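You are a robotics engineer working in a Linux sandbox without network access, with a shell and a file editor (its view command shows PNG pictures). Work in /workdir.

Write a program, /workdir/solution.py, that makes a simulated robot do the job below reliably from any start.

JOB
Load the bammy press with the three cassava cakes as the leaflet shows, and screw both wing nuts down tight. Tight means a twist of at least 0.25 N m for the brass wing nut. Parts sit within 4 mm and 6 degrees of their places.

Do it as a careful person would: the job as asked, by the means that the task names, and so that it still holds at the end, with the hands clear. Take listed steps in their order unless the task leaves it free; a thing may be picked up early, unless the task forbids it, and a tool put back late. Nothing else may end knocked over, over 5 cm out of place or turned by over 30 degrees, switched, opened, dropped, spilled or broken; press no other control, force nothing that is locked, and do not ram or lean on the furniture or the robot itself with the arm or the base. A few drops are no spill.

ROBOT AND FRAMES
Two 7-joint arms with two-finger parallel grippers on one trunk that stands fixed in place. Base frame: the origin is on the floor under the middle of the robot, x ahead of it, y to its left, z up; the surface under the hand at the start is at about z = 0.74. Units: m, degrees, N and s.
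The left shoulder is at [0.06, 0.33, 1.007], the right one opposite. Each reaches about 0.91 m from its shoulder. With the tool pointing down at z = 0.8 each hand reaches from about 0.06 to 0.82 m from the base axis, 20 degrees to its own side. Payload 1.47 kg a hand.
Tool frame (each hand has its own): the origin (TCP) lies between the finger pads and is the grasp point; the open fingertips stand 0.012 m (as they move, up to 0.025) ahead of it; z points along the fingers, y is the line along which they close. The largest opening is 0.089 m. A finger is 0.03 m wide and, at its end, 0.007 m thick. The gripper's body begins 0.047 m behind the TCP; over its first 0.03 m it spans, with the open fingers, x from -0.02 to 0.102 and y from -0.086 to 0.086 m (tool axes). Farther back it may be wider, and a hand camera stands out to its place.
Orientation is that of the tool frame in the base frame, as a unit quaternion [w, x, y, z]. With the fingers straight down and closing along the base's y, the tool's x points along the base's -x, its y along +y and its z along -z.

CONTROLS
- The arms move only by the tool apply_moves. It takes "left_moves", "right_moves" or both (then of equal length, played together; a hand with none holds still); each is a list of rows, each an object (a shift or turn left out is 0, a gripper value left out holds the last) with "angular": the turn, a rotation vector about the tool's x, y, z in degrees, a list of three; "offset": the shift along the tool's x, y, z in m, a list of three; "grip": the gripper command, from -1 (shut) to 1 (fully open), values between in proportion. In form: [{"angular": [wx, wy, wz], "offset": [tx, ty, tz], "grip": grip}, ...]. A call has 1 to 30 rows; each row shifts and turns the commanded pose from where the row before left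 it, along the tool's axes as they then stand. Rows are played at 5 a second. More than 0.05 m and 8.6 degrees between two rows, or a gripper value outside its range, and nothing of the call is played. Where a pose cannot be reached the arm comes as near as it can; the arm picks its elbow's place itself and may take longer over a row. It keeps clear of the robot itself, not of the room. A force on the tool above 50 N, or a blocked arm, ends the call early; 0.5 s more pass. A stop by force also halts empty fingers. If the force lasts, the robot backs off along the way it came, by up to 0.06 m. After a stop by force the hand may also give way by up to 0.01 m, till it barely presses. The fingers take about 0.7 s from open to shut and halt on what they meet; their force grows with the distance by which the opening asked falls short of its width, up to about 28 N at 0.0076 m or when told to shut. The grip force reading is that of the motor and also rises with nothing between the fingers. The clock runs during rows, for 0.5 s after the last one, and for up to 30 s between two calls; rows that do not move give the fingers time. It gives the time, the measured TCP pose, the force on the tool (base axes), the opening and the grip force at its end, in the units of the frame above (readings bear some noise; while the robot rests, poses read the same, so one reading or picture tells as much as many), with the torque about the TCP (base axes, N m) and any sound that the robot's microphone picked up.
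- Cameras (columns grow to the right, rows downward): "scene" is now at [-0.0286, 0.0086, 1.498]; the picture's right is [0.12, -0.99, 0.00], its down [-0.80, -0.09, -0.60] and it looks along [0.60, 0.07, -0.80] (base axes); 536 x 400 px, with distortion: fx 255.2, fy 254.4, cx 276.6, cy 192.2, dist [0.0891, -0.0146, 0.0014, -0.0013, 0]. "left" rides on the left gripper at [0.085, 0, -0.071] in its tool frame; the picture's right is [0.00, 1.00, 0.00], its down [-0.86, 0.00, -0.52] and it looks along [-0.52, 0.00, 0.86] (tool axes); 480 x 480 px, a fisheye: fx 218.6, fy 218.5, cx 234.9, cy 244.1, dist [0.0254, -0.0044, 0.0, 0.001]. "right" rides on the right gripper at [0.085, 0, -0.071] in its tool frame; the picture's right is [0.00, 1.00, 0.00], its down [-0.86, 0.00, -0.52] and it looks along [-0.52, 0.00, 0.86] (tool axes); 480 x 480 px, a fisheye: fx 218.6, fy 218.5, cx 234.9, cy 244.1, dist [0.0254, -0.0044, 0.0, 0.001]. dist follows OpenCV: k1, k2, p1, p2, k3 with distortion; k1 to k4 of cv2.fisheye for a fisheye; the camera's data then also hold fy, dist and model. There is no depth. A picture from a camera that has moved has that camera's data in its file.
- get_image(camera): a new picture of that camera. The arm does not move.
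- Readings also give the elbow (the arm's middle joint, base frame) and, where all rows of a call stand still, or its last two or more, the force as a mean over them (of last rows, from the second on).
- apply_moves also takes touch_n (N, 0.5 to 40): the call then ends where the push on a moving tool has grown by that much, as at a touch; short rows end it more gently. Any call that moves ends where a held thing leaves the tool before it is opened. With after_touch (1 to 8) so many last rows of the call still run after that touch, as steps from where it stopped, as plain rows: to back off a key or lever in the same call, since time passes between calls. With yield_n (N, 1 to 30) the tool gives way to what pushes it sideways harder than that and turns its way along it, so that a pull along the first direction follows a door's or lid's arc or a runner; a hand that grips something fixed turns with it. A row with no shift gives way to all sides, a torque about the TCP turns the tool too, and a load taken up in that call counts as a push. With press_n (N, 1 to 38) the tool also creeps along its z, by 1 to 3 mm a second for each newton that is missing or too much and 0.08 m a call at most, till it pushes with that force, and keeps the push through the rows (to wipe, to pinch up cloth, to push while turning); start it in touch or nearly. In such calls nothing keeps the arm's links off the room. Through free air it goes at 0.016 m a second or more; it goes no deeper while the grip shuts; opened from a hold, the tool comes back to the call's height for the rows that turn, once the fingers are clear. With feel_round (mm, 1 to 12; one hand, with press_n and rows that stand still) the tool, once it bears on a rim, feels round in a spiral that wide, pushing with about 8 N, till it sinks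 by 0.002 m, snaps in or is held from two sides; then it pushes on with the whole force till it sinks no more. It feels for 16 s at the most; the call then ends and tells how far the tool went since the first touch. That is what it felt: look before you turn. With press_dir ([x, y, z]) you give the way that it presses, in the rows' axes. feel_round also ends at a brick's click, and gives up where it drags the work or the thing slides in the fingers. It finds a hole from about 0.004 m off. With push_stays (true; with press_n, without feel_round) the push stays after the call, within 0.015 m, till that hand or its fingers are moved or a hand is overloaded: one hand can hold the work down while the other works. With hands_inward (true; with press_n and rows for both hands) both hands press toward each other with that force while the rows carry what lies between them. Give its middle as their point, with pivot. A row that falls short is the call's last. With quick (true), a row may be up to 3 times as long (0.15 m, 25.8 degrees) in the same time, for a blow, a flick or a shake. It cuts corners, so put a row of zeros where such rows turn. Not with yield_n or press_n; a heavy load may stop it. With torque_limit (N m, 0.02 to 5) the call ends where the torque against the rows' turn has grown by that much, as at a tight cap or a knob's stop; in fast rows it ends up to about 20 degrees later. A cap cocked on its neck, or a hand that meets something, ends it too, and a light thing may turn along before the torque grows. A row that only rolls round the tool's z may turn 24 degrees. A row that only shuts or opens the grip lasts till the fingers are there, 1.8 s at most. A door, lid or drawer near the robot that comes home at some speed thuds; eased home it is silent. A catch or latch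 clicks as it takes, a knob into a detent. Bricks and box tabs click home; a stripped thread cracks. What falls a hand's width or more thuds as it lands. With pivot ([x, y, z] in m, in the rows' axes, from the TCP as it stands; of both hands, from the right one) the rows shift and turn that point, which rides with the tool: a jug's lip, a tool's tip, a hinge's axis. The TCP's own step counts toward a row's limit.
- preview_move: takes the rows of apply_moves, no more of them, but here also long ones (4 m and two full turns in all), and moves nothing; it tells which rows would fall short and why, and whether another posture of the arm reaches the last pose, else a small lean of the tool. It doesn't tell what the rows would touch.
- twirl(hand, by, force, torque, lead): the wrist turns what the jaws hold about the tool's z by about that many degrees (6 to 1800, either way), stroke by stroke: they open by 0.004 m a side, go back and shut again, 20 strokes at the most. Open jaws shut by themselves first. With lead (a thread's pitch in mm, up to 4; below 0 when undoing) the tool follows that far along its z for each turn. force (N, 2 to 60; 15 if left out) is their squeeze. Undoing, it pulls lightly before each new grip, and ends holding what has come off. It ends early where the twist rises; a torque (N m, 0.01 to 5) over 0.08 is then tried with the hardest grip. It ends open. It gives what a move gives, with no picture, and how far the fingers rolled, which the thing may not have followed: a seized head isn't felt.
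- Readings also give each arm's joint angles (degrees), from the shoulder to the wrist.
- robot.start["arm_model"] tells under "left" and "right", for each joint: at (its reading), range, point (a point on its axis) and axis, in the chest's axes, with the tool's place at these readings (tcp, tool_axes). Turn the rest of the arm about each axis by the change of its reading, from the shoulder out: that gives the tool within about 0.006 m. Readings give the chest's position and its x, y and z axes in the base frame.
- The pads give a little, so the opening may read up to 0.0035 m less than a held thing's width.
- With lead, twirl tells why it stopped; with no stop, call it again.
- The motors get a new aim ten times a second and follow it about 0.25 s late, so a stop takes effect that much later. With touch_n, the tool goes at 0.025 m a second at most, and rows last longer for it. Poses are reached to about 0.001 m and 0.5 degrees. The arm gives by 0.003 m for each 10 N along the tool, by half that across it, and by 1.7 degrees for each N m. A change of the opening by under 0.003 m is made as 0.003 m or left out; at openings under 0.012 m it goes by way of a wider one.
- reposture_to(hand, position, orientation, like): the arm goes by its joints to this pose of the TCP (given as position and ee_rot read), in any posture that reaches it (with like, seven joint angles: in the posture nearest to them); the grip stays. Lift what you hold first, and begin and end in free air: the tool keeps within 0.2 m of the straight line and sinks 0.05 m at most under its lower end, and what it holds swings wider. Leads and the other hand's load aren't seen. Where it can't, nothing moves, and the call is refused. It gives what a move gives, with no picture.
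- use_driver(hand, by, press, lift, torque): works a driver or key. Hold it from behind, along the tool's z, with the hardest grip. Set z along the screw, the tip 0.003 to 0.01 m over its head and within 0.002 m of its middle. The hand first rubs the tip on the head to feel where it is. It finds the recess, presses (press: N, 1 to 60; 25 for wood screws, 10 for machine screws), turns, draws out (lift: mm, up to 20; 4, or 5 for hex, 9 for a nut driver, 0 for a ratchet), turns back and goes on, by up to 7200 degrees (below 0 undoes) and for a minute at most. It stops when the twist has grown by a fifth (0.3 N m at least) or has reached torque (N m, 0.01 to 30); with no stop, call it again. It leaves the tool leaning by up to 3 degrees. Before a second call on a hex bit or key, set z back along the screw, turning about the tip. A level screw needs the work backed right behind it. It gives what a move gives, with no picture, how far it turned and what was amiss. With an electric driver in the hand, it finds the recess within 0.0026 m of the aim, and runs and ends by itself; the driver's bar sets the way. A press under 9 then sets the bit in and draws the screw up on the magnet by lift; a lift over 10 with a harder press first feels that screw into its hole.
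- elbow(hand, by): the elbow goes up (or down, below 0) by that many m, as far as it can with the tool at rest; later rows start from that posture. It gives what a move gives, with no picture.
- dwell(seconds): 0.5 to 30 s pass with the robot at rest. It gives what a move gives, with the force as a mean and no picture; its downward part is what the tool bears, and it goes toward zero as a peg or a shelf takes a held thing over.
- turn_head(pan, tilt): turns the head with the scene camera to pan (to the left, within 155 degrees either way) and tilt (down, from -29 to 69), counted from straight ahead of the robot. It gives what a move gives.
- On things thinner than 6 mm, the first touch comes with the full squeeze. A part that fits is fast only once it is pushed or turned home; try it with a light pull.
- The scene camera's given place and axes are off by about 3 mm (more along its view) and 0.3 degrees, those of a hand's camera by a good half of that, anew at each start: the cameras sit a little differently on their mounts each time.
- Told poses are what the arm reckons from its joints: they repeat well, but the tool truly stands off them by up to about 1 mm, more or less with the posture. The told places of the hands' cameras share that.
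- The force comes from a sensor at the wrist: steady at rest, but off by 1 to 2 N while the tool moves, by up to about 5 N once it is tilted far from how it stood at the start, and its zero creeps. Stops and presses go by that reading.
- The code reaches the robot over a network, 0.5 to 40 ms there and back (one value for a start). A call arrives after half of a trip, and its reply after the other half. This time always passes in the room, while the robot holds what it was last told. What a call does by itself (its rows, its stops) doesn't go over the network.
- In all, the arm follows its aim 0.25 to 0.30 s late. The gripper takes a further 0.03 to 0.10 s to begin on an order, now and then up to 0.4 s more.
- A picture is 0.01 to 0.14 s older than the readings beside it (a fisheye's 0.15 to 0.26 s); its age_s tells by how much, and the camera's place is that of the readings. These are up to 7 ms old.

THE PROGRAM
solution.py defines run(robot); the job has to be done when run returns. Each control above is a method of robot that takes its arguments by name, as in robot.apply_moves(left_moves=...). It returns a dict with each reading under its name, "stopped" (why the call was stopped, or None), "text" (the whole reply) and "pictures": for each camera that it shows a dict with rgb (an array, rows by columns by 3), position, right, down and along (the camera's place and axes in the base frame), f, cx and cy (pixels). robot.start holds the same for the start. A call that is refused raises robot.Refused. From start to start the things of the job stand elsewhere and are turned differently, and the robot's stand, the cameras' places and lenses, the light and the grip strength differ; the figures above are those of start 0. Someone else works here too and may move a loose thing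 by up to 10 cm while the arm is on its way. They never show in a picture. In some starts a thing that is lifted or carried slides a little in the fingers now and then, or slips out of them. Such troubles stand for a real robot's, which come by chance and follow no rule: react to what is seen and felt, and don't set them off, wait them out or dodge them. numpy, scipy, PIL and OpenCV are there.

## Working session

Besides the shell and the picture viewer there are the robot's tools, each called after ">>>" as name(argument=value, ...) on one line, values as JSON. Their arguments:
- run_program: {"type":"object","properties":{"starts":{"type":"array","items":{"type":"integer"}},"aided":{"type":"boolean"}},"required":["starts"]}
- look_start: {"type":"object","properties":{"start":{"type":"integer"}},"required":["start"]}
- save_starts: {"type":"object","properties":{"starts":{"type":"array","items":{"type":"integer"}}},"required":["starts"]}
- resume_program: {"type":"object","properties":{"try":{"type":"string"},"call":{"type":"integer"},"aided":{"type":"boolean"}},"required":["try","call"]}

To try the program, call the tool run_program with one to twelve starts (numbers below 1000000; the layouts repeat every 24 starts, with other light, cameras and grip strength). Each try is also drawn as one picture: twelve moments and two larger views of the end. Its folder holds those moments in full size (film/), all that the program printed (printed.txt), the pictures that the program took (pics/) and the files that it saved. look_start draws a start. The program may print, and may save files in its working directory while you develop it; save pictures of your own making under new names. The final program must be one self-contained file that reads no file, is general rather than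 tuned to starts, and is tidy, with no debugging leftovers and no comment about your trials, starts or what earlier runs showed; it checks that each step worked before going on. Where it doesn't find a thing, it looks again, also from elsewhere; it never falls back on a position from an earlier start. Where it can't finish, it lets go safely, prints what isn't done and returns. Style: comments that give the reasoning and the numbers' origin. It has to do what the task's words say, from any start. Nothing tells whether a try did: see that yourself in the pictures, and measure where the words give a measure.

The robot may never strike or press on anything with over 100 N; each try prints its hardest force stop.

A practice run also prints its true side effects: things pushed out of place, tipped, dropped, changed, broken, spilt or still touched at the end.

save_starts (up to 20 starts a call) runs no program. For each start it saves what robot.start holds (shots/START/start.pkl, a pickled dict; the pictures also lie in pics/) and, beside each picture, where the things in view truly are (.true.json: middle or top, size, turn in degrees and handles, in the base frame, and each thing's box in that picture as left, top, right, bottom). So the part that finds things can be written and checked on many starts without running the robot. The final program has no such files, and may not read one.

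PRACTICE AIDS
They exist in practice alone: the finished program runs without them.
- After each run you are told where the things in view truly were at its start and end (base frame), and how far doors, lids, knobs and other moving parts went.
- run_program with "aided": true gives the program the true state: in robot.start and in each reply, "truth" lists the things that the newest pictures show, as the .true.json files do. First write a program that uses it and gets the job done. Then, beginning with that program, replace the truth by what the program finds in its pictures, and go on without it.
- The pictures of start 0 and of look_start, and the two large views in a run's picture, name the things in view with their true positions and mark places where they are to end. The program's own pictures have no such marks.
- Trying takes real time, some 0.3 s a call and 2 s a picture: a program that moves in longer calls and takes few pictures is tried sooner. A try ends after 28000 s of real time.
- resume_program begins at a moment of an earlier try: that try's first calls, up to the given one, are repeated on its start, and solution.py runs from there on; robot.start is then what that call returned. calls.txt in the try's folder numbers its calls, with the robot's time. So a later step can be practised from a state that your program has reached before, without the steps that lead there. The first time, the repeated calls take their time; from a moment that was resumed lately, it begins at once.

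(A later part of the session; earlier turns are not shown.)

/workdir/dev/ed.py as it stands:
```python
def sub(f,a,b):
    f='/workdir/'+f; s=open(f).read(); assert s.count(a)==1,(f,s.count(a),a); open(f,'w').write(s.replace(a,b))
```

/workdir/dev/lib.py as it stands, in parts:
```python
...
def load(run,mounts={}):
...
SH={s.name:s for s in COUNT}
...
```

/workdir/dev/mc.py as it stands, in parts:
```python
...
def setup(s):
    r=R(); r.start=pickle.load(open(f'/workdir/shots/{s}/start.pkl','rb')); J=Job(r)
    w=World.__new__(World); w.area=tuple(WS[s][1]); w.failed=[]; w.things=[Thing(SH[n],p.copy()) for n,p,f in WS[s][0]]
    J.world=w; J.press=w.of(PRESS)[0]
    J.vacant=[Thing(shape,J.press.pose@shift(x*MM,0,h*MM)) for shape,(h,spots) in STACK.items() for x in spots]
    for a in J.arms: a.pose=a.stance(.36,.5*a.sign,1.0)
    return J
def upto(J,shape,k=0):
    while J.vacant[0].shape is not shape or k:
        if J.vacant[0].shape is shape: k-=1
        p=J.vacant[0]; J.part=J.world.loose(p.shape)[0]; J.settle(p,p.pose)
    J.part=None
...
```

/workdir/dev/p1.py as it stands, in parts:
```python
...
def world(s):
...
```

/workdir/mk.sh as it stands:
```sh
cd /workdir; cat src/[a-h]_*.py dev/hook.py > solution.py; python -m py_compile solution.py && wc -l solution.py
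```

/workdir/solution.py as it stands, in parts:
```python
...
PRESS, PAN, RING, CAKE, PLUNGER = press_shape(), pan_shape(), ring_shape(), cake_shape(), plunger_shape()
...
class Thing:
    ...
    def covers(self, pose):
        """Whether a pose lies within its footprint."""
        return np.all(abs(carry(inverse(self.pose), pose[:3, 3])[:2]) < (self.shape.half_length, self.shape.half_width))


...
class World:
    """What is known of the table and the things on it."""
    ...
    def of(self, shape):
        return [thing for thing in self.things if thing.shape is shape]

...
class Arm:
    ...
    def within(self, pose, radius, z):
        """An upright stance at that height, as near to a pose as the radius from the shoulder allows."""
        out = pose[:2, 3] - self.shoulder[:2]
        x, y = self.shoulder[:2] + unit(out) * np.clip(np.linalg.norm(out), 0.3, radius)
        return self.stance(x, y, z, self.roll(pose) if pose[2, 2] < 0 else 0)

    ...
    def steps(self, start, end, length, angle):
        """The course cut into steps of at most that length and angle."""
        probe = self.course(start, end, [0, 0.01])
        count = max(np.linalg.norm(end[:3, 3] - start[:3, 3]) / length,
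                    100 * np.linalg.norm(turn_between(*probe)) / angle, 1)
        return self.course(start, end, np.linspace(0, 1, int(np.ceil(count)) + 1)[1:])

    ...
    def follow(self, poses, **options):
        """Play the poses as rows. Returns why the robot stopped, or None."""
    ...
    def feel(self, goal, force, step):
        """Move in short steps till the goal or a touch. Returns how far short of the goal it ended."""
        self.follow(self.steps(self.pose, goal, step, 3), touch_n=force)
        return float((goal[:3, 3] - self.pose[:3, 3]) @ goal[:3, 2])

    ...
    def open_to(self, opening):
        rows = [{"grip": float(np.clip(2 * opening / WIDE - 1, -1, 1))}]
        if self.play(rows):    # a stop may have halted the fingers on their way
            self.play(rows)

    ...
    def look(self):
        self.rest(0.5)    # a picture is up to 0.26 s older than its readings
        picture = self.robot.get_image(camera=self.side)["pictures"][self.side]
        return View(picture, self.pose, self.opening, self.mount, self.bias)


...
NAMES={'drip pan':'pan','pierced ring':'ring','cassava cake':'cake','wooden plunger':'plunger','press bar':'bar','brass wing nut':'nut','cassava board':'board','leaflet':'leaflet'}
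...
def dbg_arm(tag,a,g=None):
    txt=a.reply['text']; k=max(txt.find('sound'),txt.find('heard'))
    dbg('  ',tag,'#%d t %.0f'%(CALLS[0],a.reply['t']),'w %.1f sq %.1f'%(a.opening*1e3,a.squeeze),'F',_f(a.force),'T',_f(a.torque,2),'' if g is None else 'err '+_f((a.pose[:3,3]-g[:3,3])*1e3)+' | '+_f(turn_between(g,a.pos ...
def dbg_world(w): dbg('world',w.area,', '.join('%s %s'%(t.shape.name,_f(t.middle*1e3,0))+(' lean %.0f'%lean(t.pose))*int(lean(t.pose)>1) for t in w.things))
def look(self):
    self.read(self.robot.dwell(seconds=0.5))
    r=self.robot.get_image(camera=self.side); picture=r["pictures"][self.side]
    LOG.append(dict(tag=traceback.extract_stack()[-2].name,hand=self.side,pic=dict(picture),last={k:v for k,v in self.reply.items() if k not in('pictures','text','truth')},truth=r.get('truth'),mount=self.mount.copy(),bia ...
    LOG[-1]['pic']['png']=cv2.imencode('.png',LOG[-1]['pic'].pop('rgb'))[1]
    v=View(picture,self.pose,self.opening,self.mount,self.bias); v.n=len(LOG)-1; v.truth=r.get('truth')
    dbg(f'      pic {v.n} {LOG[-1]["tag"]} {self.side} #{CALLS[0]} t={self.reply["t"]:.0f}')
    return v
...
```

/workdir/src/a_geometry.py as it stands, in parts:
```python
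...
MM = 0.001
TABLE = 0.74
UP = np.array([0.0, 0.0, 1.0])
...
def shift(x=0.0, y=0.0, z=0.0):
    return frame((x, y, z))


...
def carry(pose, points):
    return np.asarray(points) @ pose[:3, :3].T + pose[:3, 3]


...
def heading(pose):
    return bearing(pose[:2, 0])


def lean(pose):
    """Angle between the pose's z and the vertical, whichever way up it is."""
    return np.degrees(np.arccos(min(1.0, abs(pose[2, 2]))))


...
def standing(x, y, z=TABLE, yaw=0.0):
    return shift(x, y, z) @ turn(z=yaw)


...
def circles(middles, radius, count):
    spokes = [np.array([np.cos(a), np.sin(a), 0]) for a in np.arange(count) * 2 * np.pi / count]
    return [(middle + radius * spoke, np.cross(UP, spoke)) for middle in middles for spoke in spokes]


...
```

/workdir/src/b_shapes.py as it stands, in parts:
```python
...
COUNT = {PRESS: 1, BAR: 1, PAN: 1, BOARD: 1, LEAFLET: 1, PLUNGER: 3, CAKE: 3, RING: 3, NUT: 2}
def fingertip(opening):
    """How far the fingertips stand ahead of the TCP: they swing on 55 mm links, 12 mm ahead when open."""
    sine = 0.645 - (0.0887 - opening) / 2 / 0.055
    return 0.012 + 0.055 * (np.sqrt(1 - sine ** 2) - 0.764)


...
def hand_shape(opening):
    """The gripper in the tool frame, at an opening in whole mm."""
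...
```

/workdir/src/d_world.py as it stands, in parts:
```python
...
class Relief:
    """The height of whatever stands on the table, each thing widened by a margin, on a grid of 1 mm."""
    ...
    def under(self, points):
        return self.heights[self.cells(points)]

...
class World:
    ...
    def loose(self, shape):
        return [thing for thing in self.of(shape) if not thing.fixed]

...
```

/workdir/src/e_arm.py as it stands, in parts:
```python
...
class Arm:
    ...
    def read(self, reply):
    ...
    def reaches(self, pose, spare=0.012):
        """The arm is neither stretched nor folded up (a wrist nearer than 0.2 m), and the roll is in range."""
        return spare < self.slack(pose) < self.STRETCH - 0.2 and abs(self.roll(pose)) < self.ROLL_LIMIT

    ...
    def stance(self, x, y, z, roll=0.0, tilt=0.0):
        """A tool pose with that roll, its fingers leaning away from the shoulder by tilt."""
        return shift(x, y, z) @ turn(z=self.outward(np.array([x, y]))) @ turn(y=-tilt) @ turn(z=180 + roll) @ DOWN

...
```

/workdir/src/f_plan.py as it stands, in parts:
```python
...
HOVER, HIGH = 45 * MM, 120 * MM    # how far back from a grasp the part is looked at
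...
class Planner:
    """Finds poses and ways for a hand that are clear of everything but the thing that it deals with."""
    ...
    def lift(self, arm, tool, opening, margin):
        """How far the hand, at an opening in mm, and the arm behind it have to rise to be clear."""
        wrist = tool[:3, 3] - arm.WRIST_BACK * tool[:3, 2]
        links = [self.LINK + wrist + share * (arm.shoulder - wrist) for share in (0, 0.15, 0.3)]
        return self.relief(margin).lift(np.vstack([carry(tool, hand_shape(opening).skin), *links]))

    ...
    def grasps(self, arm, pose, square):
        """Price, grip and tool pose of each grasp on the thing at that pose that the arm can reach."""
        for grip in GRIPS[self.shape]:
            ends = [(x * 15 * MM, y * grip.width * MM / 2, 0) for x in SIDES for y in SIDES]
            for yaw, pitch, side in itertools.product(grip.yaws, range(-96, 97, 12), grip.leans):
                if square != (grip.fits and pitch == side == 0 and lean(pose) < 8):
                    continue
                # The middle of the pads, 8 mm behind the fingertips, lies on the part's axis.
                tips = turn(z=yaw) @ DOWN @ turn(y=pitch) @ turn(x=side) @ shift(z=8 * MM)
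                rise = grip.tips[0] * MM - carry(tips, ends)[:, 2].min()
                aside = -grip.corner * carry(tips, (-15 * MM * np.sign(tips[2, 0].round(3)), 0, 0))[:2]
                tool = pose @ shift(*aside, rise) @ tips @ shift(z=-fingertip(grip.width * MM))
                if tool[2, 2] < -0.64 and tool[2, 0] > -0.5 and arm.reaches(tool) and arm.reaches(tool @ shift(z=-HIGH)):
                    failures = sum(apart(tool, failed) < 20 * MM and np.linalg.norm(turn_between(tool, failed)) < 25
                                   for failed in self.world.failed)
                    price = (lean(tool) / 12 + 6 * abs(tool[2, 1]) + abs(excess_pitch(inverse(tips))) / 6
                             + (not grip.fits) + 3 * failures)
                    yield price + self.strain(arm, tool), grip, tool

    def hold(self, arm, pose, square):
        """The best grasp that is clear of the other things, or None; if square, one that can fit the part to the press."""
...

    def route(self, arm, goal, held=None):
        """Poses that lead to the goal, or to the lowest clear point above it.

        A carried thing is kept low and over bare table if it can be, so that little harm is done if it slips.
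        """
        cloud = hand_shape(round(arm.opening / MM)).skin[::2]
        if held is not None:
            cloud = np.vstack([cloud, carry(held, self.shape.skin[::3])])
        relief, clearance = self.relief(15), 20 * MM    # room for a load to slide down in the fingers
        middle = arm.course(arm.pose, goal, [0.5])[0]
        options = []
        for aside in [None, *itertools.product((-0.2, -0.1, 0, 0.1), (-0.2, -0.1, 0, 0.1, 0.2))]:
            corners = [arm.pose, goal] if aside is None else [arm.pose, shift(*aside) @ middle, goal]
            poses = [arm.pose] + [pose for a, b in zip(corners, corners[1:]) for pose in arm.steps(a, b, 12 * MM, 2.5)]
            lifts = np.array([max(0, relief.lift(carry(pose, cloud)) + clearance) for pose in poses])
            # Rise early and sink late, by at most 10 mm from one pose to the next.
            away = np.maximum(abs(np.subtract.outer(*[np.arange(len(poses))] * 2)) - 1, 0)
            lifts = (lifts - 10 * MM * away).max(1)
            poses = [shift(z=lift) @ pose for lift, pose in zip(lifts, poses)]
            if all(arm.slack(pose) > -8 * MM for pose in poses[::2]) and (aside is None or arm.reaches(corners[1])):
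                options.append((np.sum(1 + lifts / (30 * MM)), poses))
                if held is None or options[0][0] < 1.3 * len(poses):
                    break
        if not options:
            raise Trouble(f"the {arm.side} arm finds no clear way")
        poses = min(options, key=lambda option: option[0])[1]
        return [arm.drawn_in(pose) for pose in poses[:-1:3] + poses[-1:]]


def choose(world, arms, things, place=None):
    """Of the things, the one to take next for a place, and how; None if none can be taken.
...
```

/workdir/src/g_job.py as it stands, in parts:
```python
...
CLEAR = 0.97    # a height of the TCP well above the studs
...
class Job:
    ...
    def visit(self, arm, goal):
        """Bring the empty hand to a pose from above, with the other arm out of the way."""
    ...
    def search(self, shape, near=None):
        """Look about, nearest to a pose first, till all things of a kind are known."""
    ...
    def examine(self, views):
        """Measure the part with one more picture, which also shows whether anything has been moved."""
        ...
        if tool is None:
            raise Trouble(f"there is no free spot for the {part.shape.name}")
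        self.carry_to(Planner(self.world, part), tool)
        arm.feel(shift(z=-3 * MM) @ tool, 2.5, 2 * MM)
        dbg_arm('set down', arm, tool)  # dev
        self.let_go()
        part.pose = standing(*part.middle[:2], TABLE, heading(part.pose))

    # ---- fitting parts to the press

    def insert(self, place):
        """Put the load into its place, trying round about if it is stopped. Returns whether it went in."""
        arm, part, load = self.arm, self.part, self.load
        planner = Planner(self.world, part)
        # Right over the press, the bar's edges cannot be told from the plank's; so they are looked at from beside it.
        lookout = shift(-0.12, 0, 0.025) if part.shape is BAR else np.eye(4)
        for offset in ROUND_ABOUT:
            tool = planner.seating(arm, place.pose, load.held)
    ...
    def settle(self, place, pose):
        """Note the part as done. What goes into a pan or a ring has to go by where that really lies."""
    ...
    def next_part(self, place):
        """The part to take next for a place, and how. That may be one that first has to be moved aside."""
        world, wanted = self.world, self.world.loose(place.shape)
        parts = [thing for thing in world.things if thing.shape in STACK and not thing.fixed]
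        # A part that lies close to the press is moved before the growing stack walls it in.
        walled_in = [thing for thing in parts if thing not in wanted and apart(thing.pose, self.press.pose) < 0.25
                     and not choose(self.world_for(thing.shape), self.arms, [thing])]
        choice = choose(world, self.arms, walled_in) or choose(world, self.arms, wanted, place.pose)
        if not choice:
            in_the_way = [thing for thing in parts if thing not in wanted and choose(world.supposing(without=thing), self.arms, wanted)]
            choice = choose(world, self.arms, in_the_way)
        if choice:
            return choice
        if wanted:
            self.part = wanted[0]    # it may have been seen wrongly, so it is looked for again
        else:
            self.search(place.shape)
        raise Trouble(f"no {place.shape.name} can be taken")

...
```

>>> run_program(starts=[100,107], aided=true)

```text
start 100: the program ran to its end; ended at 883 s after 603 calls; force stops 0; side effects: none; picture: runs/025_start100/film.png
truly, at the start (base frame, m): drip pan middle [0.539, 0.564, 0.749], turned -88.0 degrees; pierced ring middle [0.641, 0.674, 0.759], turned 144.0 degrees; cassava cake middle [0.496, 0.249, 0.751], turned 28.0 degrees; wooden plunger middle [0.413, 0.189, 0.763], turned 96.0 degrees; pierced ring middle [0.64, 0.522, 0.759], turned -5.0 degrees; cassava cake middle [0.45, -0.246, 0.751], turned -79.0 degrees; wooden plunger middle [0.651, -0.271, 0.763], turned 100.0 degrees; pierced ring middle [0.739, 0.408, 0.759], turned -150.0 degrees; cassava cake middle [0.667, -0.073, 0.751], turned 134.0 degrees; wooden plunger middle [0.802, 0.006, 0.763], turned -40.0 degrees; press bar middle [0.822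, 0.527, 0.751], turned -90.0 degrees; brass wing nut middle [0.341, 0.332, 0.752], turned 170.0 degrees; brass wing nut middle [0.697, 0.165, 0.752], turned -101.0 degrees; cassava board middle [0.538, -0.115, 0.746], turned -90.0 degrees
truly, at the end (base frame, m): drip pan middle [0.587, 0.22, 0.779], turned -90.0 degrees; pierced ring middle [0.588, 0.297, 0.793], turned -37.0 degrees; wooden plunger middle [0.587, 0.297, 0.819], turned 154.0 degrees; pierced ring middle [0.587, 0.221, 0.793], turned -36.0 degrees; wooden plunger middle [0.588, 0.145, 0.819], turned -19.0 degrees; pierced ring middle [0.587, 0.144, 0.793], turned 14.0 degrees; wooden plunger middle [0.587, 0.221, 0.819], turned 17.0 degrees; press bar middle [0.588, 0.22, 0.853], turned -90.0 degrees; brass wing nut middle [0.588, 0.368, 0.876], turned -91.0 degrees; brass wing nut middle [0.588, 0.072, 0.876], turned -124.0 degrees
The press is loaded and both wing nuts are tight.
real time 1353 pictures 90

start 107: the program ran to its end; ended at 953 s after 647 calls; force stops 0; side effects: none; picture: runs/025_start107/film.png
truly, at the start (base frame, m): drip pan middle [0.525, 0.368, 0.749], turned -4.0 degrees; pierced ring middle [0.8, 0.446, 0.759], turned 108.0 degrees; cassava cake middle [0.501, -0.325, 0.763], turned -12.0 degrees; wooden plunger middle [0.595, -0.179, 0.763], turned 153.0 degrees; pierced ring middle [0.54, 0.514, 0.759], turned -134.0 degrees; cassava cake middle [0.411, -0.282, 0.757], turned -25.0 degrees; wooden plunger middle [0.682, -0.234, 0.763], turned 163.0 degrees; pierced ring middle [0.456, 0.152, 0.759], turned -113.0 degrees; cassava cake middle [0.755, -0.302, 0.751], turned 94.0 degrees; wooden plunger middle [0.382, 0.051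, 0.763], turned -32.0 degrees; press bar middle [0.746, 0.008, 0.751], turned 83.0 degrees; brass wing nut middle [0.744, 0.533, 0.752], turned 36.0 degrees; brass wing nut middle [0.702, -0.375, 0.752], turned 68.0 degrees; cassava board middle [0.475, -0.209, 0.746], turned -92.0 degrees
truly, at the end (base frame, m): drip pan middle [0.589, 0.12, 0.779], turned -90.0 degrees; pierced ring middle [0.589, 0.044, 0.793], turned -163.0 degrees; wooden plunger middle [0.589, 0.122, 0.819], turned -86.0 degrees; pierced ring middle [0.59, 0.196, 0.793], turned -165.0 degrees; wooden plunger middle [0.59, 0.043, 0.819], turned 177.0 degrees; pierced ring middle [0.589, 0.121, 0.793], turned -115.0 degrees; wooden plunger middle [0.589, 0.196, 0.819], turned 28.0 degrees; press bar middle [0.587, 0.12, 0.853], turned 90.0 degrees; brass wing nut middle [0.588, 0.268, 0.876], turned 73.0 degrees; brass wing nut middle [0.588, -0.028, 0.876], turned 110.0 degrees; cassava board middle [0.476, -0.209, 0.746], turned -92.0 degrees
The press is loaded and both wing nuts are tight.
real time 1455 pictures 96
```

```bash
cd /workdir; grep -A14 "^== bar" runs/025_start100/debug.txt | grep -v pic | cut -c1-170; grep -A12 "^== nut" runs/025_start107/debug.txt | grep -E "==|down|shut|measured" | cut -c1-170; echo; grep -h -B7 "did not get round" runs/0{17,20,21}_*/debug.txt | grep -E "==|down|TROUBLE|measured" | cut -c1-170; echo; grep -h -E "^   down" runs/02[015]_*/debug.txt | awk '{for(i=1;i<=NF;i++) if($i=="err"){z=$(i+3); if (z>1.3||z<-1.3 || $0~/stopped/) print}}' | cut -c1-170
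```

```text
== bar [0.82 0.53 0.74] left  lean 27 cost 6.1 530.2
   measured 0.97 bar 820.5 526.1 751.0 yaw 89.5 lean 0 | err -1.5 -0.9 -0.0 yaw -90 tilt 0
   measured 0.96 bar 820.5 526.1 751.0 yaw 89.6 lean 0 | err -1.5 -0.9 0.0 yaw -90 tilt 0
   down #378 t 548 w 50.3 sq 0.0 F 0.1 0.5 -1.5 T -0.02 -0.09 -0.02 err -0.0 0.3 -0.5 | 0.1 -0.0 0.1  
   shut #379 t 549 w 36.0 sq 27.2 F -0.1 0.7 -1.2 T -0.02 -0.05 0.02 err -0.2 0.3 -0.2 | -0.0 0.0 -0.0  
   held 0.85 seen-thought -0.3 -0.4 -0.3 | -0.3 -3.3 -0.9 | true-thought -0.5 -2.5 2.9 tilt 4 w 36.0 sq 27.1
   set down #384 t 557 w 36.0 sq 26.8 F -0.1 0.6 -1.6 T -0.04 -0.06 -0.02 err 0.7 -1.0 3.5 | 0.1 -0.1 -0.3 stopped in row 11 (left hand): the force on the to 
== bar [0.72 0.39 0.74] left square lean 0 cost 0.3 559.4
   measured 0.99 bar 723.8 388.0 751.0 yaw 90.3 lean 0 | err -0.2 -1.0 0.0 yaw -90 tilt 0
   measured 1.00 bar 723.7 388.1 751.0 yaw 90.3 lean 0 | err -0.3 -0.9 0.0 yaw -90 tilt 0
   down #397 t 574 w 50.0 sq 0.0 F 0.5 0.6 -0.6 T -0.10 0.07 0.01 err 0.3 0.1 -0.6 | -0.0 0.3 -0.0  
   shut #398 t 575 w 34.0 sq 26.8 F 0.5 0.8 -0.7 T -0.14 0.05 0.00 err 0.3 0.0 -0.7 | -0.0 0.3 -0.0  
   held 1.00 seen-thought 0.0 0.8 -0.1 | -0.0 0.0 -0.0 | true-thought -1.0 -0.4 0.2 tilt 0 w 34.0 sq 26.9
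   held 0.97 seen-thought -0.0 0.0 0.5 | -0.0 0.0 -0.0 | true-thought -0.8 -1.0 -0.2 tilt 0 w 34.0 sq 26.6
   align 0.88 88 [1.1  0.05]
   over #405 t 586 w 34.0 sq 27.0 F 0.4 0.6 -2.6 T -0.10 0.05 0.01 err 0.1 -0.6 0.0 | 0.4 -0.2 0.1  
   lowered #406 t 592 w 34.0 sq 27.4 F 0.3 0.8 -2.7 T -0.13 0.05 0.01 err 0.1 0.4 0.0 | 0.0 0.2 0.1 stopped in row 23 (left hand): the force on the to 
== nut [0.74 0.53 0.74] left  lean 12 cost 1.0 454.5
   measured 0.89 nut 743.2 531.1 751.7 yaw 35.6 lean 0 | err -0.8 -1.9 -0.3 yaw 36 tilt 0
   measured 0.93 nut 743.2 531.1 751.7 yaw 35.3 lean 0 | err -0.8 -1.9 -0.3 yaw 36 tilt 0
   down #421 t 598 w 36.4 sq 0.1 F -0.4 -0.9 -0.9 T 0.11 -0.07 0.03 err 0.5 -0.3 -0.5 | -0.0 0.2 0.2  
   shut #422 t 599 w 19.2 sq 27.9 F 0.1 -0.7 -0.9 T 0.08 -0.01 0.03 err 0.4 -0.3 -0.9 | -0.0 0.2 0.2  
   set down #427 t 608 w 19.2 sq 27.4 F 0.0 -0.1 -0.3 T -0.01 -0.05 0.03 err 0.1 0.7 1.2 | -0.0 0.1 -0.2 stopped in row 14 (left hand): the force on the to 
== nut [0.61 0.35 0.74] left square lean 0 cost 5.3 610.9
   measured 0.85 nut 612.6 346.8 751.7 yaw -60.0 lean 0 | err -0.4 -1.2 -0.3 yaw -59 tilt 0
   measured 0.82 nut 612.2 347.0 751.7 yaw -59.0 lean 0 | err -0.8 -1.0 -0.3 yaw -59 tilt 0
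   down #441 t 635 w 26.5 sq 0.1 F -0.3 -0.6 -0.4 T 0.07 -0.04 0.01 err 0.4 -0.4 -0.4 | 0.1 -0.2 0.0  
   shut #442 t 636 w 18.5 sq 28.2 F -0.4 -0.5 -0.2 T 0.06 -0.05 0.01 err 0.4 -0.4 -0.2 | 0.1 -0.2 0.0  
== nut [ 0.7  -0.38  0.74] right square lean 0 cost 0.3 583.7
   measured 0.83 nut 701.5 -375.4 751.7 yaw 68.6 lean 0 | err -0.5 -0.4 -0.3 yaw 68 tilt 0
   measured 0.82 nut 701.3 -375.5 751.7 yaw 68.9 lean 0 | err -0.7 -0.5 -0.3 yaw 68 tilt 0
   down #561 t 821 w 36.4 sq 0.1 F -0.1 0.2 -0.5 T -0.01 -0.01 -0.01 err -0.3 -0.2 -0.6 | 0.1 0.0 -0.1  
   shut #562 t 822 w 18.5 sq 28.5 F 0.3 -0.3 -0.2 T 0.03 0.02 0.00 err -0.1 -0.2 -0.4 | 0.1 0.0 -0.2  

== nut [ 0.87 -0.15  0.74] right  lean 36 cost 3.6 589.2
   measured 0.95 nut 865.7 -147.5 751.7 yaw 21.8 lean 0 | err 0.7 0.5 -0.3 yaw -158 tilt 0
   measured 0.95 nut 865.4 -147.9 751.7 yaw 22.2 lean 0 | err 0.4 0.1 -0.3 yaw -158 tilt 0
   down #594 t 844 w 34.3 sq 0.1 F 0.3 0.9 0.4 T -0.06 0.08 -0.08 err -0.8 0.1 0.4 | 0.0 -0.0 -0.2  
!! TROUBLE the fingers did not get round the nut
== nut [ 0.87 -0.15  0.74] right  lean 48 cost 5.4 863.5
   measured 0.88 nut 871.4 -146.8 751.7 yaw 23.1 lean 0 | err 0.4 0.2 -0.3 yaw -158 tilt 0
   measured 0.85 nut 871.1 -147.3 751.7 yaw 23.2 lean 0 | err 0.1 -0.3 -0.3 yaw -158 tilt 0
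   down #618 t 878 w 35.9 sq 0.0 F 0.6 0.8 0.3 T -0.01 0.10 -0.04 err 0.6 -0.1 -0.1 | -0.6 -0.2 -0.0  
!! TROUBLE the fingers did not get round the nut
== nut [ 0.88 -0.14  0.74] right  lean 48 cost 8.6 898.6
   measured 0.99 nut 878.1 -142.6 751.7 yaw 45.4 lean 0 | err 0.1 0.4 -0.3 yaw -135 tilt 0
   measured 0.99 nut 878.0 -142.9 751.7 yaw 45.4 lean 0 | err -0.0 0.1 -0.3 yaw -135 tilt 0
   down #642 t 914 w 35.9 sq 0.1 F 0.7 0.4 0.3 T 0.04 0.13 0.00 err -0.4 0.3 0.5 | -0.1 -0.1 0.1  
!! TROUBLE the fingers did not get round the nut
== ring [0.45 0.15 0.74] left square lean 0 cost 0.0 159.4
   measured 1.00 ring 448.1 146.6 759.0 yaw 0.0 lean 0 | err 2.1 -0.4 -0.0 yaw 55 tilt 0
   measured 1.00 ring 447.9 147.0 759.0 yaw 0.0 lean 0 | err 1.9 0.0 0.0 yaw 55 tilt 0
   down #116 t 173 w 75.2 sq 0.0 F -0.2 -0.4 0.0 T 0.05 -0.03 0.01 err 0.3 -0.5 -1.4 | 0.0 -0.2 0.2  
!! TROUBLE the fingers did not get round the ring
== bar [0.5  0.02 0.74] right  lean 49 cost 5.9 773.9
   measured 0.33 bar 506.7 17.9 751.0 yaw 30.1 lean 0 | err 0.7 -0.1 -48.0 yaw -150 tilt 19
   measured 0.25 bar 506.7 17.4 751.0 yaw 29.9 lean 0 | err -1.3 -0.6 -47.0 yaw -151 tilt 21
   down #556 t 794 w 51.2 sq 1.6 F -0.1 -0.6 6.0 T -0.23 0.24 -0.13 err -29.6 4.1 34.5 | -0.2 0.2 -0.1 stopped in row 2 (right hand): the force on the to 
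!! TROUBLE the fingers did not get round the bar

   down #116 t 173 w 75.2 sq 0.0 F -0.2 -0.4 0.0 T 0.05 -0.03 0.01 err 0.3 -0.5 -1.4 | 0.0 -0.2 0.2  
   down #556 t 794 w 51.2 sq 1.6 F -0.1 -0.6 6.0 T -0.23 0.24 -0.13 err -29.6 4.1 34.5 | -0.2 0.2 -0.1 stopped in row 2 (right hand): the force on the to 
   down #140 t 205 w 75.2 sq 0.0 F 0.3 -0.2 -0.2 T 0.04 0.02 0.01 err 0.4 -0.1 -1.4 | -0.0 -0.4 0.0  
   down #213 t 303 w 66.0 sq 0.0 F 0.2 -0.5 0.1 T 0.07 0.02 0.00 err -0.2 -0.1 -1.4 | -0.2 0.3 0.2  
   down #379 t 521 w 40.3 sq 0.1 F 0.2 0.0 -0.2 T -0.01 0.02 0.01 err 0.2 0.7 -1.4 | -0.3 0.5 -0.1  
   down #360 t 502 w 39.6 sq 0.0 F -0.7 0.6 0.8 T -0.09 -0.10 0.02 err -0.6 0.1 -1.6 | -0.0 -0.1 0.1  
   down #67 t 108 w 88.8 sq 0.0 F -0.4 -0.4 0.1 T 0.05 -0.05 0.01 err 0.3 0.8 -1.4 | -0.0 -0.3 0.0  
```

```bash
cd /workdir && cp -r src src_v2 && cat dev/ed.py && python - <<'EOF'
exec(open('/workdir/dev/ed.py').read())
sub('src/f_plan.py','''    def route(self, arm, goal, held=None):
''','''    def dragging(self, arms):
        """An arm, a pose of its shut fingers on top of the thing, and a way that draws it to where it can be taken; or None."""
        middle, points = self.thing.middle, carry(self.thing.pose, self.shape.skin)
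        top = Relief([(self.shape, self.thing.pose)], 0)
        tools = [(arm, arm.stance(*middle[:2], TABLE, roll, tilt) @ shift(z=-fingertip(0)) @ shift(x=aside * MM))
                 for tilt in (0, 20, 40) for aside in (0, -8, 8) for arm in arms for roll in range(-135, 136, 15)]
        tools = [(arm, shift(z=top.lift(carry(tool, hand_shape(0).skin))) @ tool) for arm, tool in tools]
        tools = [(arm, tool) for arm, tool in tools if arm.reaches(tool) and self.lift(arm, tool, 0, 2) < MM]
        # The ways that lead farthest from everything else come first.
        ways = [way for length in (50, 100) for way, _ in circles([0 * UP], length * MM, 16)]
        for way in sorted(ways, key=lambda way: np.mean(self.relief(30).under(points + way) > TABLE + MM)):
            stages = np.linspace(0.2, 1, 5)[:, None] * way
            pose = standing(*(middle + way)[:2], TABLE, heading(self.thing.pose))
            if (all(self.relief(0).lift(points + stage) < 2 * MM for stage in stages)
                    and any(self.hold(arm, pose, square) for square in (True, False) for arm in arms)):
                for arm, tool in tools:
                    if arm.reaches(shift(*way) @ tool) and all(self.lift(arm, shift(*stage) @ tool, 0, 2) < MM for stage in stages):
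                        return arm, tool, way
        return None

    def route(self, arm, goal, held=None):
''')
EOF
cat > dev/mc2.py <<'EOF'
exec(open('/workdir/dev/mc.py').read())
for k in sys.argv[1:]:
    out=[]
    for s,n,p in pickle.load(open(f'/workdir/dev/bad_{k}.pkl','rb')):
        J=setup(s); shape=SH[n]; upto(J,shape,COUNT[shape]-1); part=J.world.loose(shape)[0]; part.pose=p; t0=time.time()
        c=choose(J.world,J.arms,[part])
        if c: out.append('%d:hold%.0f'%(s,lean(c[1].tool))); continue
        d=Planner(J.world,part).dragging(J.arms)
        out.append('%d:%s %.0fs'%(s,'NONE(%.0f,%.0f)'%tuple(p[:2,3]*1e3) if not d else 'drag%.0f(%.0f,%.0f)'%(lean(d[1]),*d[2][:2]*1e3),time.time()-t0))
    print(k,' | '.join(out))
EOF
python dev/mc2.py bar nut pan ring plunger; sed -i 's/tool\[2, 2\] < -0.64/tool[2, 2] < -0.45/' src/f_plan.py; python dev/mc2.py bar nut ring plunger
```

```text
def sub(f,a,b):
    f='/workdir/'+f; s=open(f).read(); assert s.count(a)==1,(f,s.count(a),a); open(f,'w').write(s.replace(a,b))
bar 0:drag0(50,0) 1s | 2:drag20(50,0) 0s | 2:drag20(50,0) 0s | 3:drag20(50,0) 0s | 4:drag40(-46,19) 0s | 4:drag40(-19,46) 0s | 4:drag40(-35,35) 0s | 5:drag0(50,0) 0s | 6:drag0(50,0) 0s | 8:drag40(-19,46) 0s | 11:drag20(50,0) 0s | 11:drag0(50,0) 0s | 11:drag0(50,0) 0s | 13:drag0(50,0) 0s | 13:drag0(50,0) 0s | 14:drag0(35,35) 0s | 17:drag0(50,0) 0s | 18:drag0(46,19) 0s | 21:drag0(50,0) 0s | 22:drag0(46,19) 0s | 22:drag0(50,0) 0s
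nut 0:drag40(-19,46) 0s | 1:drag0(-35,35) 1s | 4:drag0(50,0) 0s | 4:NONE(659,242) 1s | 7:drag40(35,-35) 0s | 10:NONE(927,-115) 1s | 10:NONE(947,-92) 0s | 10:NONE(923,-98) 0s | 10:NONE(947,-186) 1s | 10:NONE(907,-93) 0s | 12:drag40(-46,19) 0s | 14:drag40(-35,35) 0s | 14:drag0(50,0) 0s | 15:drag40(35,35) 0s | 15:NONE(973,-217) 0s | 17:drag0(50,0) 0s | 19:drag0(50,0) 0s | 19:drag0(50,0) 0s | 20:NONE(658,-129) 1s
pan 10:drag0(-35,35) 0s
ring 2:NONE(939,341) 2s | 2:NONE(957,242) 1s | 2:NONE(937,243) 1s | 2:NONE(989,302) 2s | 2:NONE(976,290) 2s | 2:NONE(979,268) 2s | 2:NONE(941,210) 1s | 3:NONE(950,379) 2s | 3:NONE(957,347) 1s | 3:NONE(974,323) 1s | 10:NONE(953,435) 2s | 10:NONE(928,487) 2s | 10:NONE(936,517) 2s | 22:drag40(-19,46) 0s
plunger 2:NONE(970,-423) 2s | 2:NONE(949,-400) 1s | 2:NONE(975,-394) 2s | 5:NONE(920,-92) 1s | 20:NONE(983,-360) 1s
bar 0:drag0(50,0) 1s | 2:drag20(50,0) 0s | 2:drag20(50,0) 0s | 3:drag20(50,0) 0s | 4:drag40(-46,19) 0s | 4:drag40(-19,46) 0s | 4:drag40(-19,46) 0s | 5:drag0(50,0) 0s | 6:drag0(50,0) 0s | 8:hold52 | 11:drag20(50,0) 1s | 11:drag0(50,0) 0s | 11:drag0(50,0) 1s | 13:drag0(50,0) 0s | 13:drag0(50,0) 0s | 14:drag0(35,35) 0s | 17:drag0(50,0) 0s | 18:drag0(46,19) 0s | 21:drag0(50,0) 0s | 22:drag0(46,19) 0s | 22:drag0(50,0) 0s
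nut 0:hold60 | 1:drag0(-35,35) 1s | 4:drag0(50,0) 0s | 4:NONE(659,242) 1s | 7:hold60 | 10:NONE(927,-115) 1s | 10:NONE(947,-92) 0s | 10:NONE(923,-98) 0s | 10:NONE(947,-186) 1s | 10:NONE(907,-93) 0s | 12:drag40(-46,19) 0s | 14:drag40(-35,35) 0s | 14:drag0(50,0) 0s | 15:drag40(35,35) 0s | 15:NONE(973,-217) 0s | 17:drag0(50,0) 0s | 19:drag0(50,0) 0s | 19:drag0(50,0) 0s | 20:NONE(658,-129) 1s
ring 2:NONE(939,341) 2s | 2:NONE(957,242) 1s | 2:NONE(937,243) 1s | 2:NONE(989,302) 2s | 2:NONE(976,290) 2s | 2:NONE(979,268) 2s | 2:NONE(941,210) 1s | 3:NONE(950,379) 2s | 3:NONE(957,347) 1s | 3:NONE(974,323) 1s | 10:NONE(953,435) 2s | 10:NONE(928,487) 2s | 10:NONE(936,517) 2s | 22:hold60
plunger 2:NONE(970,-423) 1s | 2:NONE(949,-400) 1s | 2:NONE(975,-394) 2s | 5:NONE(920,-92) 2s | 20:NONE(983,-360) 1s
```

```bash
cd /workdir && sed -i 's/tool\[2, 2\] < -0.45/tool[2, 2] < -0.64/; s/for tilt in (0, 20, 40) for aside/for tilt in (0, -15, 20, 40) for aside/' src/f_plan.py && python dev/mc2.py nut && python - <<'EOF'
exec(open('/workdir/dev/ed.py').read())
sub('src/g_job.py','''    # ---- fitting parts to the press
''','''    def drag(self):
        """Draw a part that the fingers cannot get round into the open, with their shut tips on top of it."""
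        plan = Planner(self.world, self.part).dragging(self.arms)
        if plan:
            arm, tool, _ = plan
            self.visit(arm, shift(z=HIGH) @ tool)
            self.examine([])
            plan = Planner(self.world, self.part).dragging([arm])
        if plan:
            arm, tool, way = plan
            arm.open_to(0)
            self.visit(arm, shift(z=15 * MM) @ tool)
            arm.feel(shift(z=-4 * MM) @ tool, 2, 2 * MM)
            dbg_arm('on top', arm, tool)  # dev
            # 4 N gives the rubber its grip, and does not dent a cake.
            down = (-UP @ arm.pose[:3, :3]).tolist()
            arm.follow([arm.pose] * 3 + arm.steps(arm.pose, shift(*way) @ arm.pose, 4 * MM, 3), press_n=4, press_dir=down)
            dbg_arm('dragged', arm, shift(*way) @ tool)  # dev
            self.part.pose = shift(*way) @ self.part.pose

    # ---- fitting parts to the press
''')
sub('src/g_job.py','''            self.part = wanted[0]    # it may have been seen wrongly, so it is looked for again
''','''            self.part = wanted[0]    # it may also have been seen wrongly; either way it is then looked for afresh
            self.drag()
''')
EOF
cat > dev/resume.py <<'EOF'

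# ---- dev: take up a loaded press from the truth
_survey=Job.survey
def survey(self):
    keep=Job.search; Job.search=lambda s,shape,near=None: keep(s,shape,near) if shape is PRESS else None
    _survey(self); Job.search=keep
    self.visit(self.arm,self.arm.within(self.press.pose,.55,CLEAR)); v=self.arm.look()
    for place in list(self.vacant):
        hidden=place.shape is CAKE and any(NAMES.get(t['name'])=='plunger' and np.linalg.norm(t['centre'][:2]-place.middle[:2])<.005 for t in v.truth)
        c=[t for t in v.truth if NAMES.get(t['name'])==place.shape.name and np.linalg.norm(t['centre']-place.middle)<.01]
        if c or hidden:
            self.part=Thing(place.shape,place.pose); self.settle(place,shift(*(c[0]['centre']-place.middle))@place.pose if c else place.pose)
    self.part=None
    self.world.things=[t for t in self.world.things if t.fixed or not self.press.covers(t.pose)]
    dbg_world(self.world)
    for shape in COUNT: self.search(shape)
Job.survey=survey
EOF
sh mk.sh; cat dev/resume.py >> solution.py; grep -n "" runs/024_start101/calls.txt | sed -n '325,350p' | cut -d: -f2 | tr '\n' ';'
```

```text
nut 0:drag40(-19,46) 0s | 1:drag0(-35,35) 1s | 4:drag0(50,0) 1s | 4:drag15(35,35) 0s | 7:drag40(35,-35) 0s | 10:NONE(927,-115) 1s | 10:NONE(947,-92) 1s | 10:NONE(923,-98) 1s | 10:NONE(947,-186) 1s | 10:NONE(907,-93) 0s | 12:drag40(-46,19) 0s | 14:drag40(-35,35) 0s | 14:drag0(50,0) 0s | 15:drag40(35,35) 1s | 15:NONE(973,-217) 1s | 17:drag0(50,0) 0s | 19:drag0(50,0) 0s | 19:drag0(50,0) 0s | 20:drag15(19,-46) 1s
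1694 solution.py
325 458.3 s get_image;326 459.2 s apply_moves;327 462.1 s apply_moves;328 463.3 s apply_moves;329 464.5 s apply_moves;330 465.5 s dwell;331 465.5 s get_image;332 468.5 s apply_moves;333 471.4 s apply_moves;334 472.3 s apply_moves;335 473.5 s apply_moves;336 475.4 s apply_moves;337 478.2 s reposture_to;338 481.0 s reposture_to;339 482.6 s apply_moves;340 483.6 s dwell;341 483.6 s get_image;342 485.6 s apply_moves;343 487.5 s apply_moves;344 488.5 s dwell;345 488.5 s get_image;346 489.4 s apply_moves;347 492.4 s apply_moves;348 493.4 s apply_moves;349 494.5 s apply_moves;350 495.6 s dwell;
```

>>> resume_program(try="024_start101", call=494, aided=true)

```text
start 101: the program ran to its end; ended at 881 s after 120 calls; force stops 0; side effects: none; picture: runs/026_start101/film.png
truly, at the start (base frame, m): drip pan middle [0.352, 0.256, 0.749], turned 70.0 degrees; pierced ring middle [0.565, 0.582, 0.759], turned 15.0 degrees; cassava cake middle [0.398, -0.232, 0.751], turned 64.0 degrees; wooden plunger middle [0.479, 0.228, 0.763], turned -79.0 degrees; pierced ring middle [0.56, 0.449, 0.759], turned 84.0 degrees; cassava cake middle [0.543, -0.287, 0.751], turned 24.0 degrees; wooden plunger middle [0.838, -0.128, 0.763], turned 26.0 degrees; pierced ring middle [0.679, 0.492, 0.759], turned 64.0 degrees; cassava cake middle [0.638, 0.005, 0.751], turned -144.0 degrees; wooden plunger middle [0.728, -0.151, 0.763], turned 67.0 degrees; press bar middle [0.757, 0.271, 0.751], turned -90.0 degrees; brass wing nut middle [0.469, 0.605, 0.752], turned -123.0 degrees; brass wing nut middle [0.729, 0.043, 0.752], turned 55.0 degrees; cassava board middle [0.46, -0.132, 0.746], turned -85.0 degrees
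truly, at the end (base frame, m): drip pan middle [0.588, 0.22, 0.779], turned 89.0 degrees; pierced ring middle [0.588, 0.296, 0.793], turned -168.0 degrees; wooden plunger middle [0.588, 0.297, 0.819], turned -18.0 degrees; pierced ring middle [0.588, 0.143, 0.793], turned -143.0 degrees; wooden plunger middle [0.589, 0.221, 0.819], turned 83.0 degrees; pierced ring middle [0.588, 0.22, 0.793], turned 33.0 degrees; wooden plunger middle [0.589, 0.143, 0.819], turned -53.0 degrees; press bar middle [0.675, 0.318, 0.751], turned -95.0 degrees; brass wing nut middle [0.469, 0.605, 0.752], turned -123.0 degrees; brass wing nut middle [0.729, 0.043, 0.752], turned 55.0 degrees
Not finished, as the press is nowhere to be seen. Still to be put in: everything.
real time 1255 pictures 26
```

```bash
cd /workdir && cat >> dev/resume.py <<'EOF'
_discover=World.discover
def discover(self,views,shape,enough=.5):
    if shape is PRESS and not self.of(PRESS):
        pan=[t for v in views for t in v.truth if t['name']=='drip pan'][0]
        self.things.append(Thing(PRESS,standing(*pan['centre'][:2],TABLE,90)))
    else: _discover(self,views,shape,enough)
World.discover=discover
EOF
sh mk.sh; cat dev/resume.py >> solution.py
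```

```text
1694 solution.py
```

>>> resume_program(try="024_start101", call=494, aided=true)

```text
start 101: the program ran to its end; ended at 1239 s after 361 calls; force stops 0; side effects: none; picture: runs/027_start101/film.png
truly, at the start (base frame, m): drip pan middle [0.352, 0.256, 0.749], turned 70.0 degrees; pierced ring middle [0.565, 0.582, 0.759], turned 15.0 degrees; cassava cake middle [0.398, -0.232, 0.751], turned 64.0 degrees; wooden plunger middle [0.479, 0.228, 0.763], turned -79.0 degrees; pierced ring middle [0.56, 0.449, 0.759], turned 84.0 degrees; cassava cake middle [0.543, -0.287, 0.751], turned 24.0 degrees; wooden plunger middle [0.838, -0.128, 0.763], turned 26.0 degrees; pierced ring middle [0.679, 0.492, 0.759], turned 64.0 degrees; cassava cake middle [0.638, 0.005, 0.751], turned -144.0 degrees; wooden plunger middle [0.728, -0.151, 0.763], turned 67.0 degrees; press bar middle [0.757, 0.271, 0.751], turned -90.0 degrees; brass wing nut middle [0.469, 0.605, 0.752], turned -123.0 degrees; brass wing nut middle [0.729, 0.043, 0.752], turned 55.0 degrees; cassava board middle [0.46, -0.132, 0.746], turned -85.0 degrees
truly, at the end (base frame, m): drip pan middle [0.588, 0.22, 0.779], turned 89.0 degrees; pierced ring middle [0.588, 0.296, 0.793], turned -168.0 degrees; wooden plunger middle [0.588, 0.297, 0.819], turned -18.0 degrees; pierced ring middle [0.588, 0.143, 0.793], turned -143.0 degrees; wooden plunger middle [0.589, 0.221, 0.819], turned 83.0 degrees; pierced ring middle [0.588, 0.22, 0.793], turned 33.0 degrees; wooden plunger middle [0.589, 0.143, 0.819], turned -53.0 degrees; press bar middle [0.587, 0.22, 0.853], turned -90.0 degrees; brass wing nut middle [0.588, 0.368, 0.876], turned -130.0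 degrees; brass wing nut middle [0.588, 0.072, 0.876], turned 60.0 degrees
Trying again: no bar can be taken.
Trying again: the left arm did not get where it was sent (stopped in row 6 (left hand): the held thing left the tool; the commanded pose is now the measured one).
The press is loaded and both wing nuts are tight.
real time 873 pictures 42
```

```bash
cd /workdir; grep -v "pic " runs/027_start101/debug.txt | grep -v -E "stroke|tighten" | cut -c1-200 | head -50
```

```text
calibrated left 0.90 [587.25 220.21] 89.99 [ 1.64  1.66 -2.94] [-0.07 -0.09 -0.07]
calibrated right 0.85 [587.39 220.21] 90.01 [ 0.26  1.92 -1.21] [ 0.05  0.07 -0.24]
world (array([ 0.23, -0.51]), array([1.09, 0.88])) press 587 220 808, bar 674 318 751, board 460 -130 746, leaflet 941 314 873, nut 728 43 752, nut 467 604 752
world (array([ 0.23, -0.51]), array([1.09, 0.88])) press 587 220 808, bar 674 318 751, board 460 -130 746, leaflet 941 314 873, nut 728 43 752, nut 467 604 752, pan 588 220 779, ring 588 296 793, ring
   measured 1.00 bar 674.1 318.2 751.0 yaw 85.6 lean 0 | err -0.9 0.2 0.0 yaw -95 tilt 0
   on top #70 t 817 w 0.0 sq 22.1 F -0.2 0.2 1.1 T -0.06 0.01 0.01 err -0.1 0.2 0.0 | -0.1 0.2 0.2 stopped in row 10 (left hand): the force on the to 
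   dragged #71 t 821 w 0.0 sq 22.1 F -1.7 0.0 3.2 T 0.00 0.02 0.02 err 0.6 0.4 0.0 | -0.1 0.1 0.2  
!! TROUBLE no bar can be taken
      found bar [0.72 0.32 0.75] lean 0
== bar [0.72 0.32 0.74] left square lean 0 cost 0.1 836.5
   measured 1.00 bar 715.8 317.4 751.0 yaw 82.1 lean 0 | err -0.2 0.4 0.0 yaw -98 tilt 0
   measured 0.97 bar 716.0 317.4 751.0 yaw 82.1 lean 0 | err -0.0 0.4 0.0 yaw -98 tilt 0
   down #93 t 851 w 50.1 sq 0.1 F -0.1 0.3 0.4 T -0.07 0.00 0.01 err -0.2 -0.2 -1.0 | -0.2 0.1 -0.2  
   shut #94 t 852 w 33.9 sq 27.8 F 0.5 0.2 0.6 T -0.06 -0.01 0.00 err -0.4 -0.2 -1.1 | -0.1 0.2 0.2  
   held 0.93 seen-thought 0.0 0.4 -0.3 | -0.0 -0.0 0.0 | true-thought 0.2 0.9 0.2 tilt 0 w 33.9 sq 28.6
   held 0.90 seen-thought -0.0 -0.1 1.1 | 0.0 -0.0 -0.0 | true-thought -0.4 -0.3 0.2 tilt 0 w 33.9 sq 27.5
   align 0.83 90 [0.61 0.11]
   over #101 t 863 w 33.9 sq 28.3 F 0.0 0.4 -1.6 T -0.08 0.02 0.01 err 0.1 0.0 0.5 | -0.0 -0.2 0.1  
   lowered #102 t 869 w 33.9 sq 28.0 F 0.0 0.2 -1.3 T -0.07 0.02 0.00 err 0.1 -0.1 -0.5 | 0.0 0.2 0.1 stopped in row 23 (left hand): the force on the to 
   align 0.94 158 [-0.55 -0.04]
   seated? 0.63 off [-0.85  0.49 -0.  ] -0.1 free 0.62 [-1.26  1.84 -0.55] lean 4.0
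   seated bar 586.8 219.4 853.0 yaw 89.8 lean 0 | err -0.2 -0.6 -0.0 yaw -90 tilt 0
== nut [0.47 0.6  0.74] left square lean 0 cost 0.0 872.0
   measured 0.83 nut 467.5 604.2 751.7 yaw 56.9 lean 0 | err -1.5 -0.8 -0.3 yaw -123 tilt 0
   measured 0.82 nut 467.8 603.4 751.7 yaw 56.3 lean 0 | err -1.2 -1.6 -0.3 yaw -123 tilt 0
   down #117 t 886 w 36.4 sq 0.0 F -0.1 0.2 0.6 T -0.05 0.00 0.01 err 0.0 0.1 -1.1 | -0.2 0.1 0.1  
   shut #118 t 887 w 18.8 sq 28.5 F 0.0 0.3 0.6 T -0.06 0.01 0.01 err 0.0 0.1 -1.1 | -0.3 0.0 0.5  
   held 0.77 seen-thought 0.0 0.4 0.0 | 0.0 0.0 -0.0 | true-thought 2.1 0.8 -0.1 tilt 0 w 18.8 sq 27.6
   STOPPED apply_moves #122 stopped in row 6 (left hand): the held thing left the tool; the commanded pose is now the measured one
!! TROUBLE the left arm did not get where it was sent (stopped in row 6 (left hand): the held thing left the tool; the commanded pose is now the measured one)
   held 0.12 seen-thought 0.0 0.0 -0.5 | -0.0 -0.0 -0.0 | true-thought 29.7 -18.9 56.8 tilt 0 w 0.0 sq 20.1
      found nut [0.49 0.56 0.75] lean 0
== nut [0.49 0.56 0.74] left square lean 0 cost 0.1 909.1
   measured 0.87 nut 488.2 563.6 751.7 yaw 60.0 lean 0 | err -0.8 -0.4 -0.3 yaw -120 tilt 0
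   measured 0.83 nut 488.5 563.2 751.7 yaw 59.8 lean 0 | err -0.5 -0.8 -0.3 yaw -120 tilt 0
   down #147 t 923 w 36.1 sq 0.1 F -0.1 0.4 0.5 T -0.09 0.00 0.02 err 0.2 0.4 0.6 | -0.0 -0.2 0.1  
   shut #148 t 924 w 17.9 sq 28.2 F 0.1 0.6 0.5 T -0.10 0.04 0.01 err 0.2 0.4 0.5 | -0.0 -0.2 0.1  
   held 0.82 seen-thought 0.0 0.4 -0.6 | 0.0 0.0 -0.0 | true-thought 1.1 0.3 -0.8 tilt 0 w 17.9 sq 27.9
   held 0.75 seen-thought 0.0 0.0 -0.1 | -0.0 -0.0 -0.0 | true-thought 0.9 0.2 0.5 tilt 0 w 17.9 sq 28.2
   align 0.91 113 [-0.1   0.61]
   over #155 t 932 w 17.9 sq 27.4 F -0.1 0.4 0.1 T -0.09 0.00 0.02 err 0.3 0.2 0.1 | -0.0 0.2 0.2  
   lowered #156 t 934 w 17.9 sq 27.8 F 0.6 0.4 0.9 T -0.10 0.05 0.02 err 1.0 -0.1 0.8 | 0.0 -0.3 0.2 stopped in row 7 (left hand): the force on the too 
   pressed #157 t 936 w 17.9 sq 28.2 F -1.1 0.8 4.0 T -0.10 0.12 0.05 err -0.1 0.0 0.6 | -0.3 -0.2 60.2  
   pulled #158 t 938 w 17.9 sq 28.3 F 0.0 0.5 0.3 T -0.07 0.04 -0.01 err -0.2 0.0 0.7 | -0.3 -0.0 60.2 stopped in row 5 (left hand): the force on the too 
== nut [0.73 0.04 0.74] left  lean 12 cost 1.9 1071.6
   measured 0.94 nut 727.9 43.2 751.7 yaw 54.9 lean 0 | err -1.1 0.2 -0.3 yaw 55 tilt 0
   measured 0.86 nut 727.8 43.0 751.7 yaw 54.9 lean 0 | err -1.2 0.0 -0.3 yaw 55 tilt 0
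   down #258 t 1086 w 35.6 sq 0.1 F 0.2 0.5 0.6 T -0.09 0.04 -0.01 err 0.3 0.1 -0.5 | 0.1 -0.1 -0.0  
   shut #259 t 1086 w 18.5 sq 28.1 F 0.0 0.5 0.6 T -0.10 0.00 -0.01 err -0.1 0.0 -0.7 | 0.0 0.1 -0.1  
   held 0.84 seen-thought 0.2 1.1 -0.8 | -0.0 0.0 -0.0 | true-thought 0.3 1.4 0.1 tilt 1 w 18.5 sq 27.9
```

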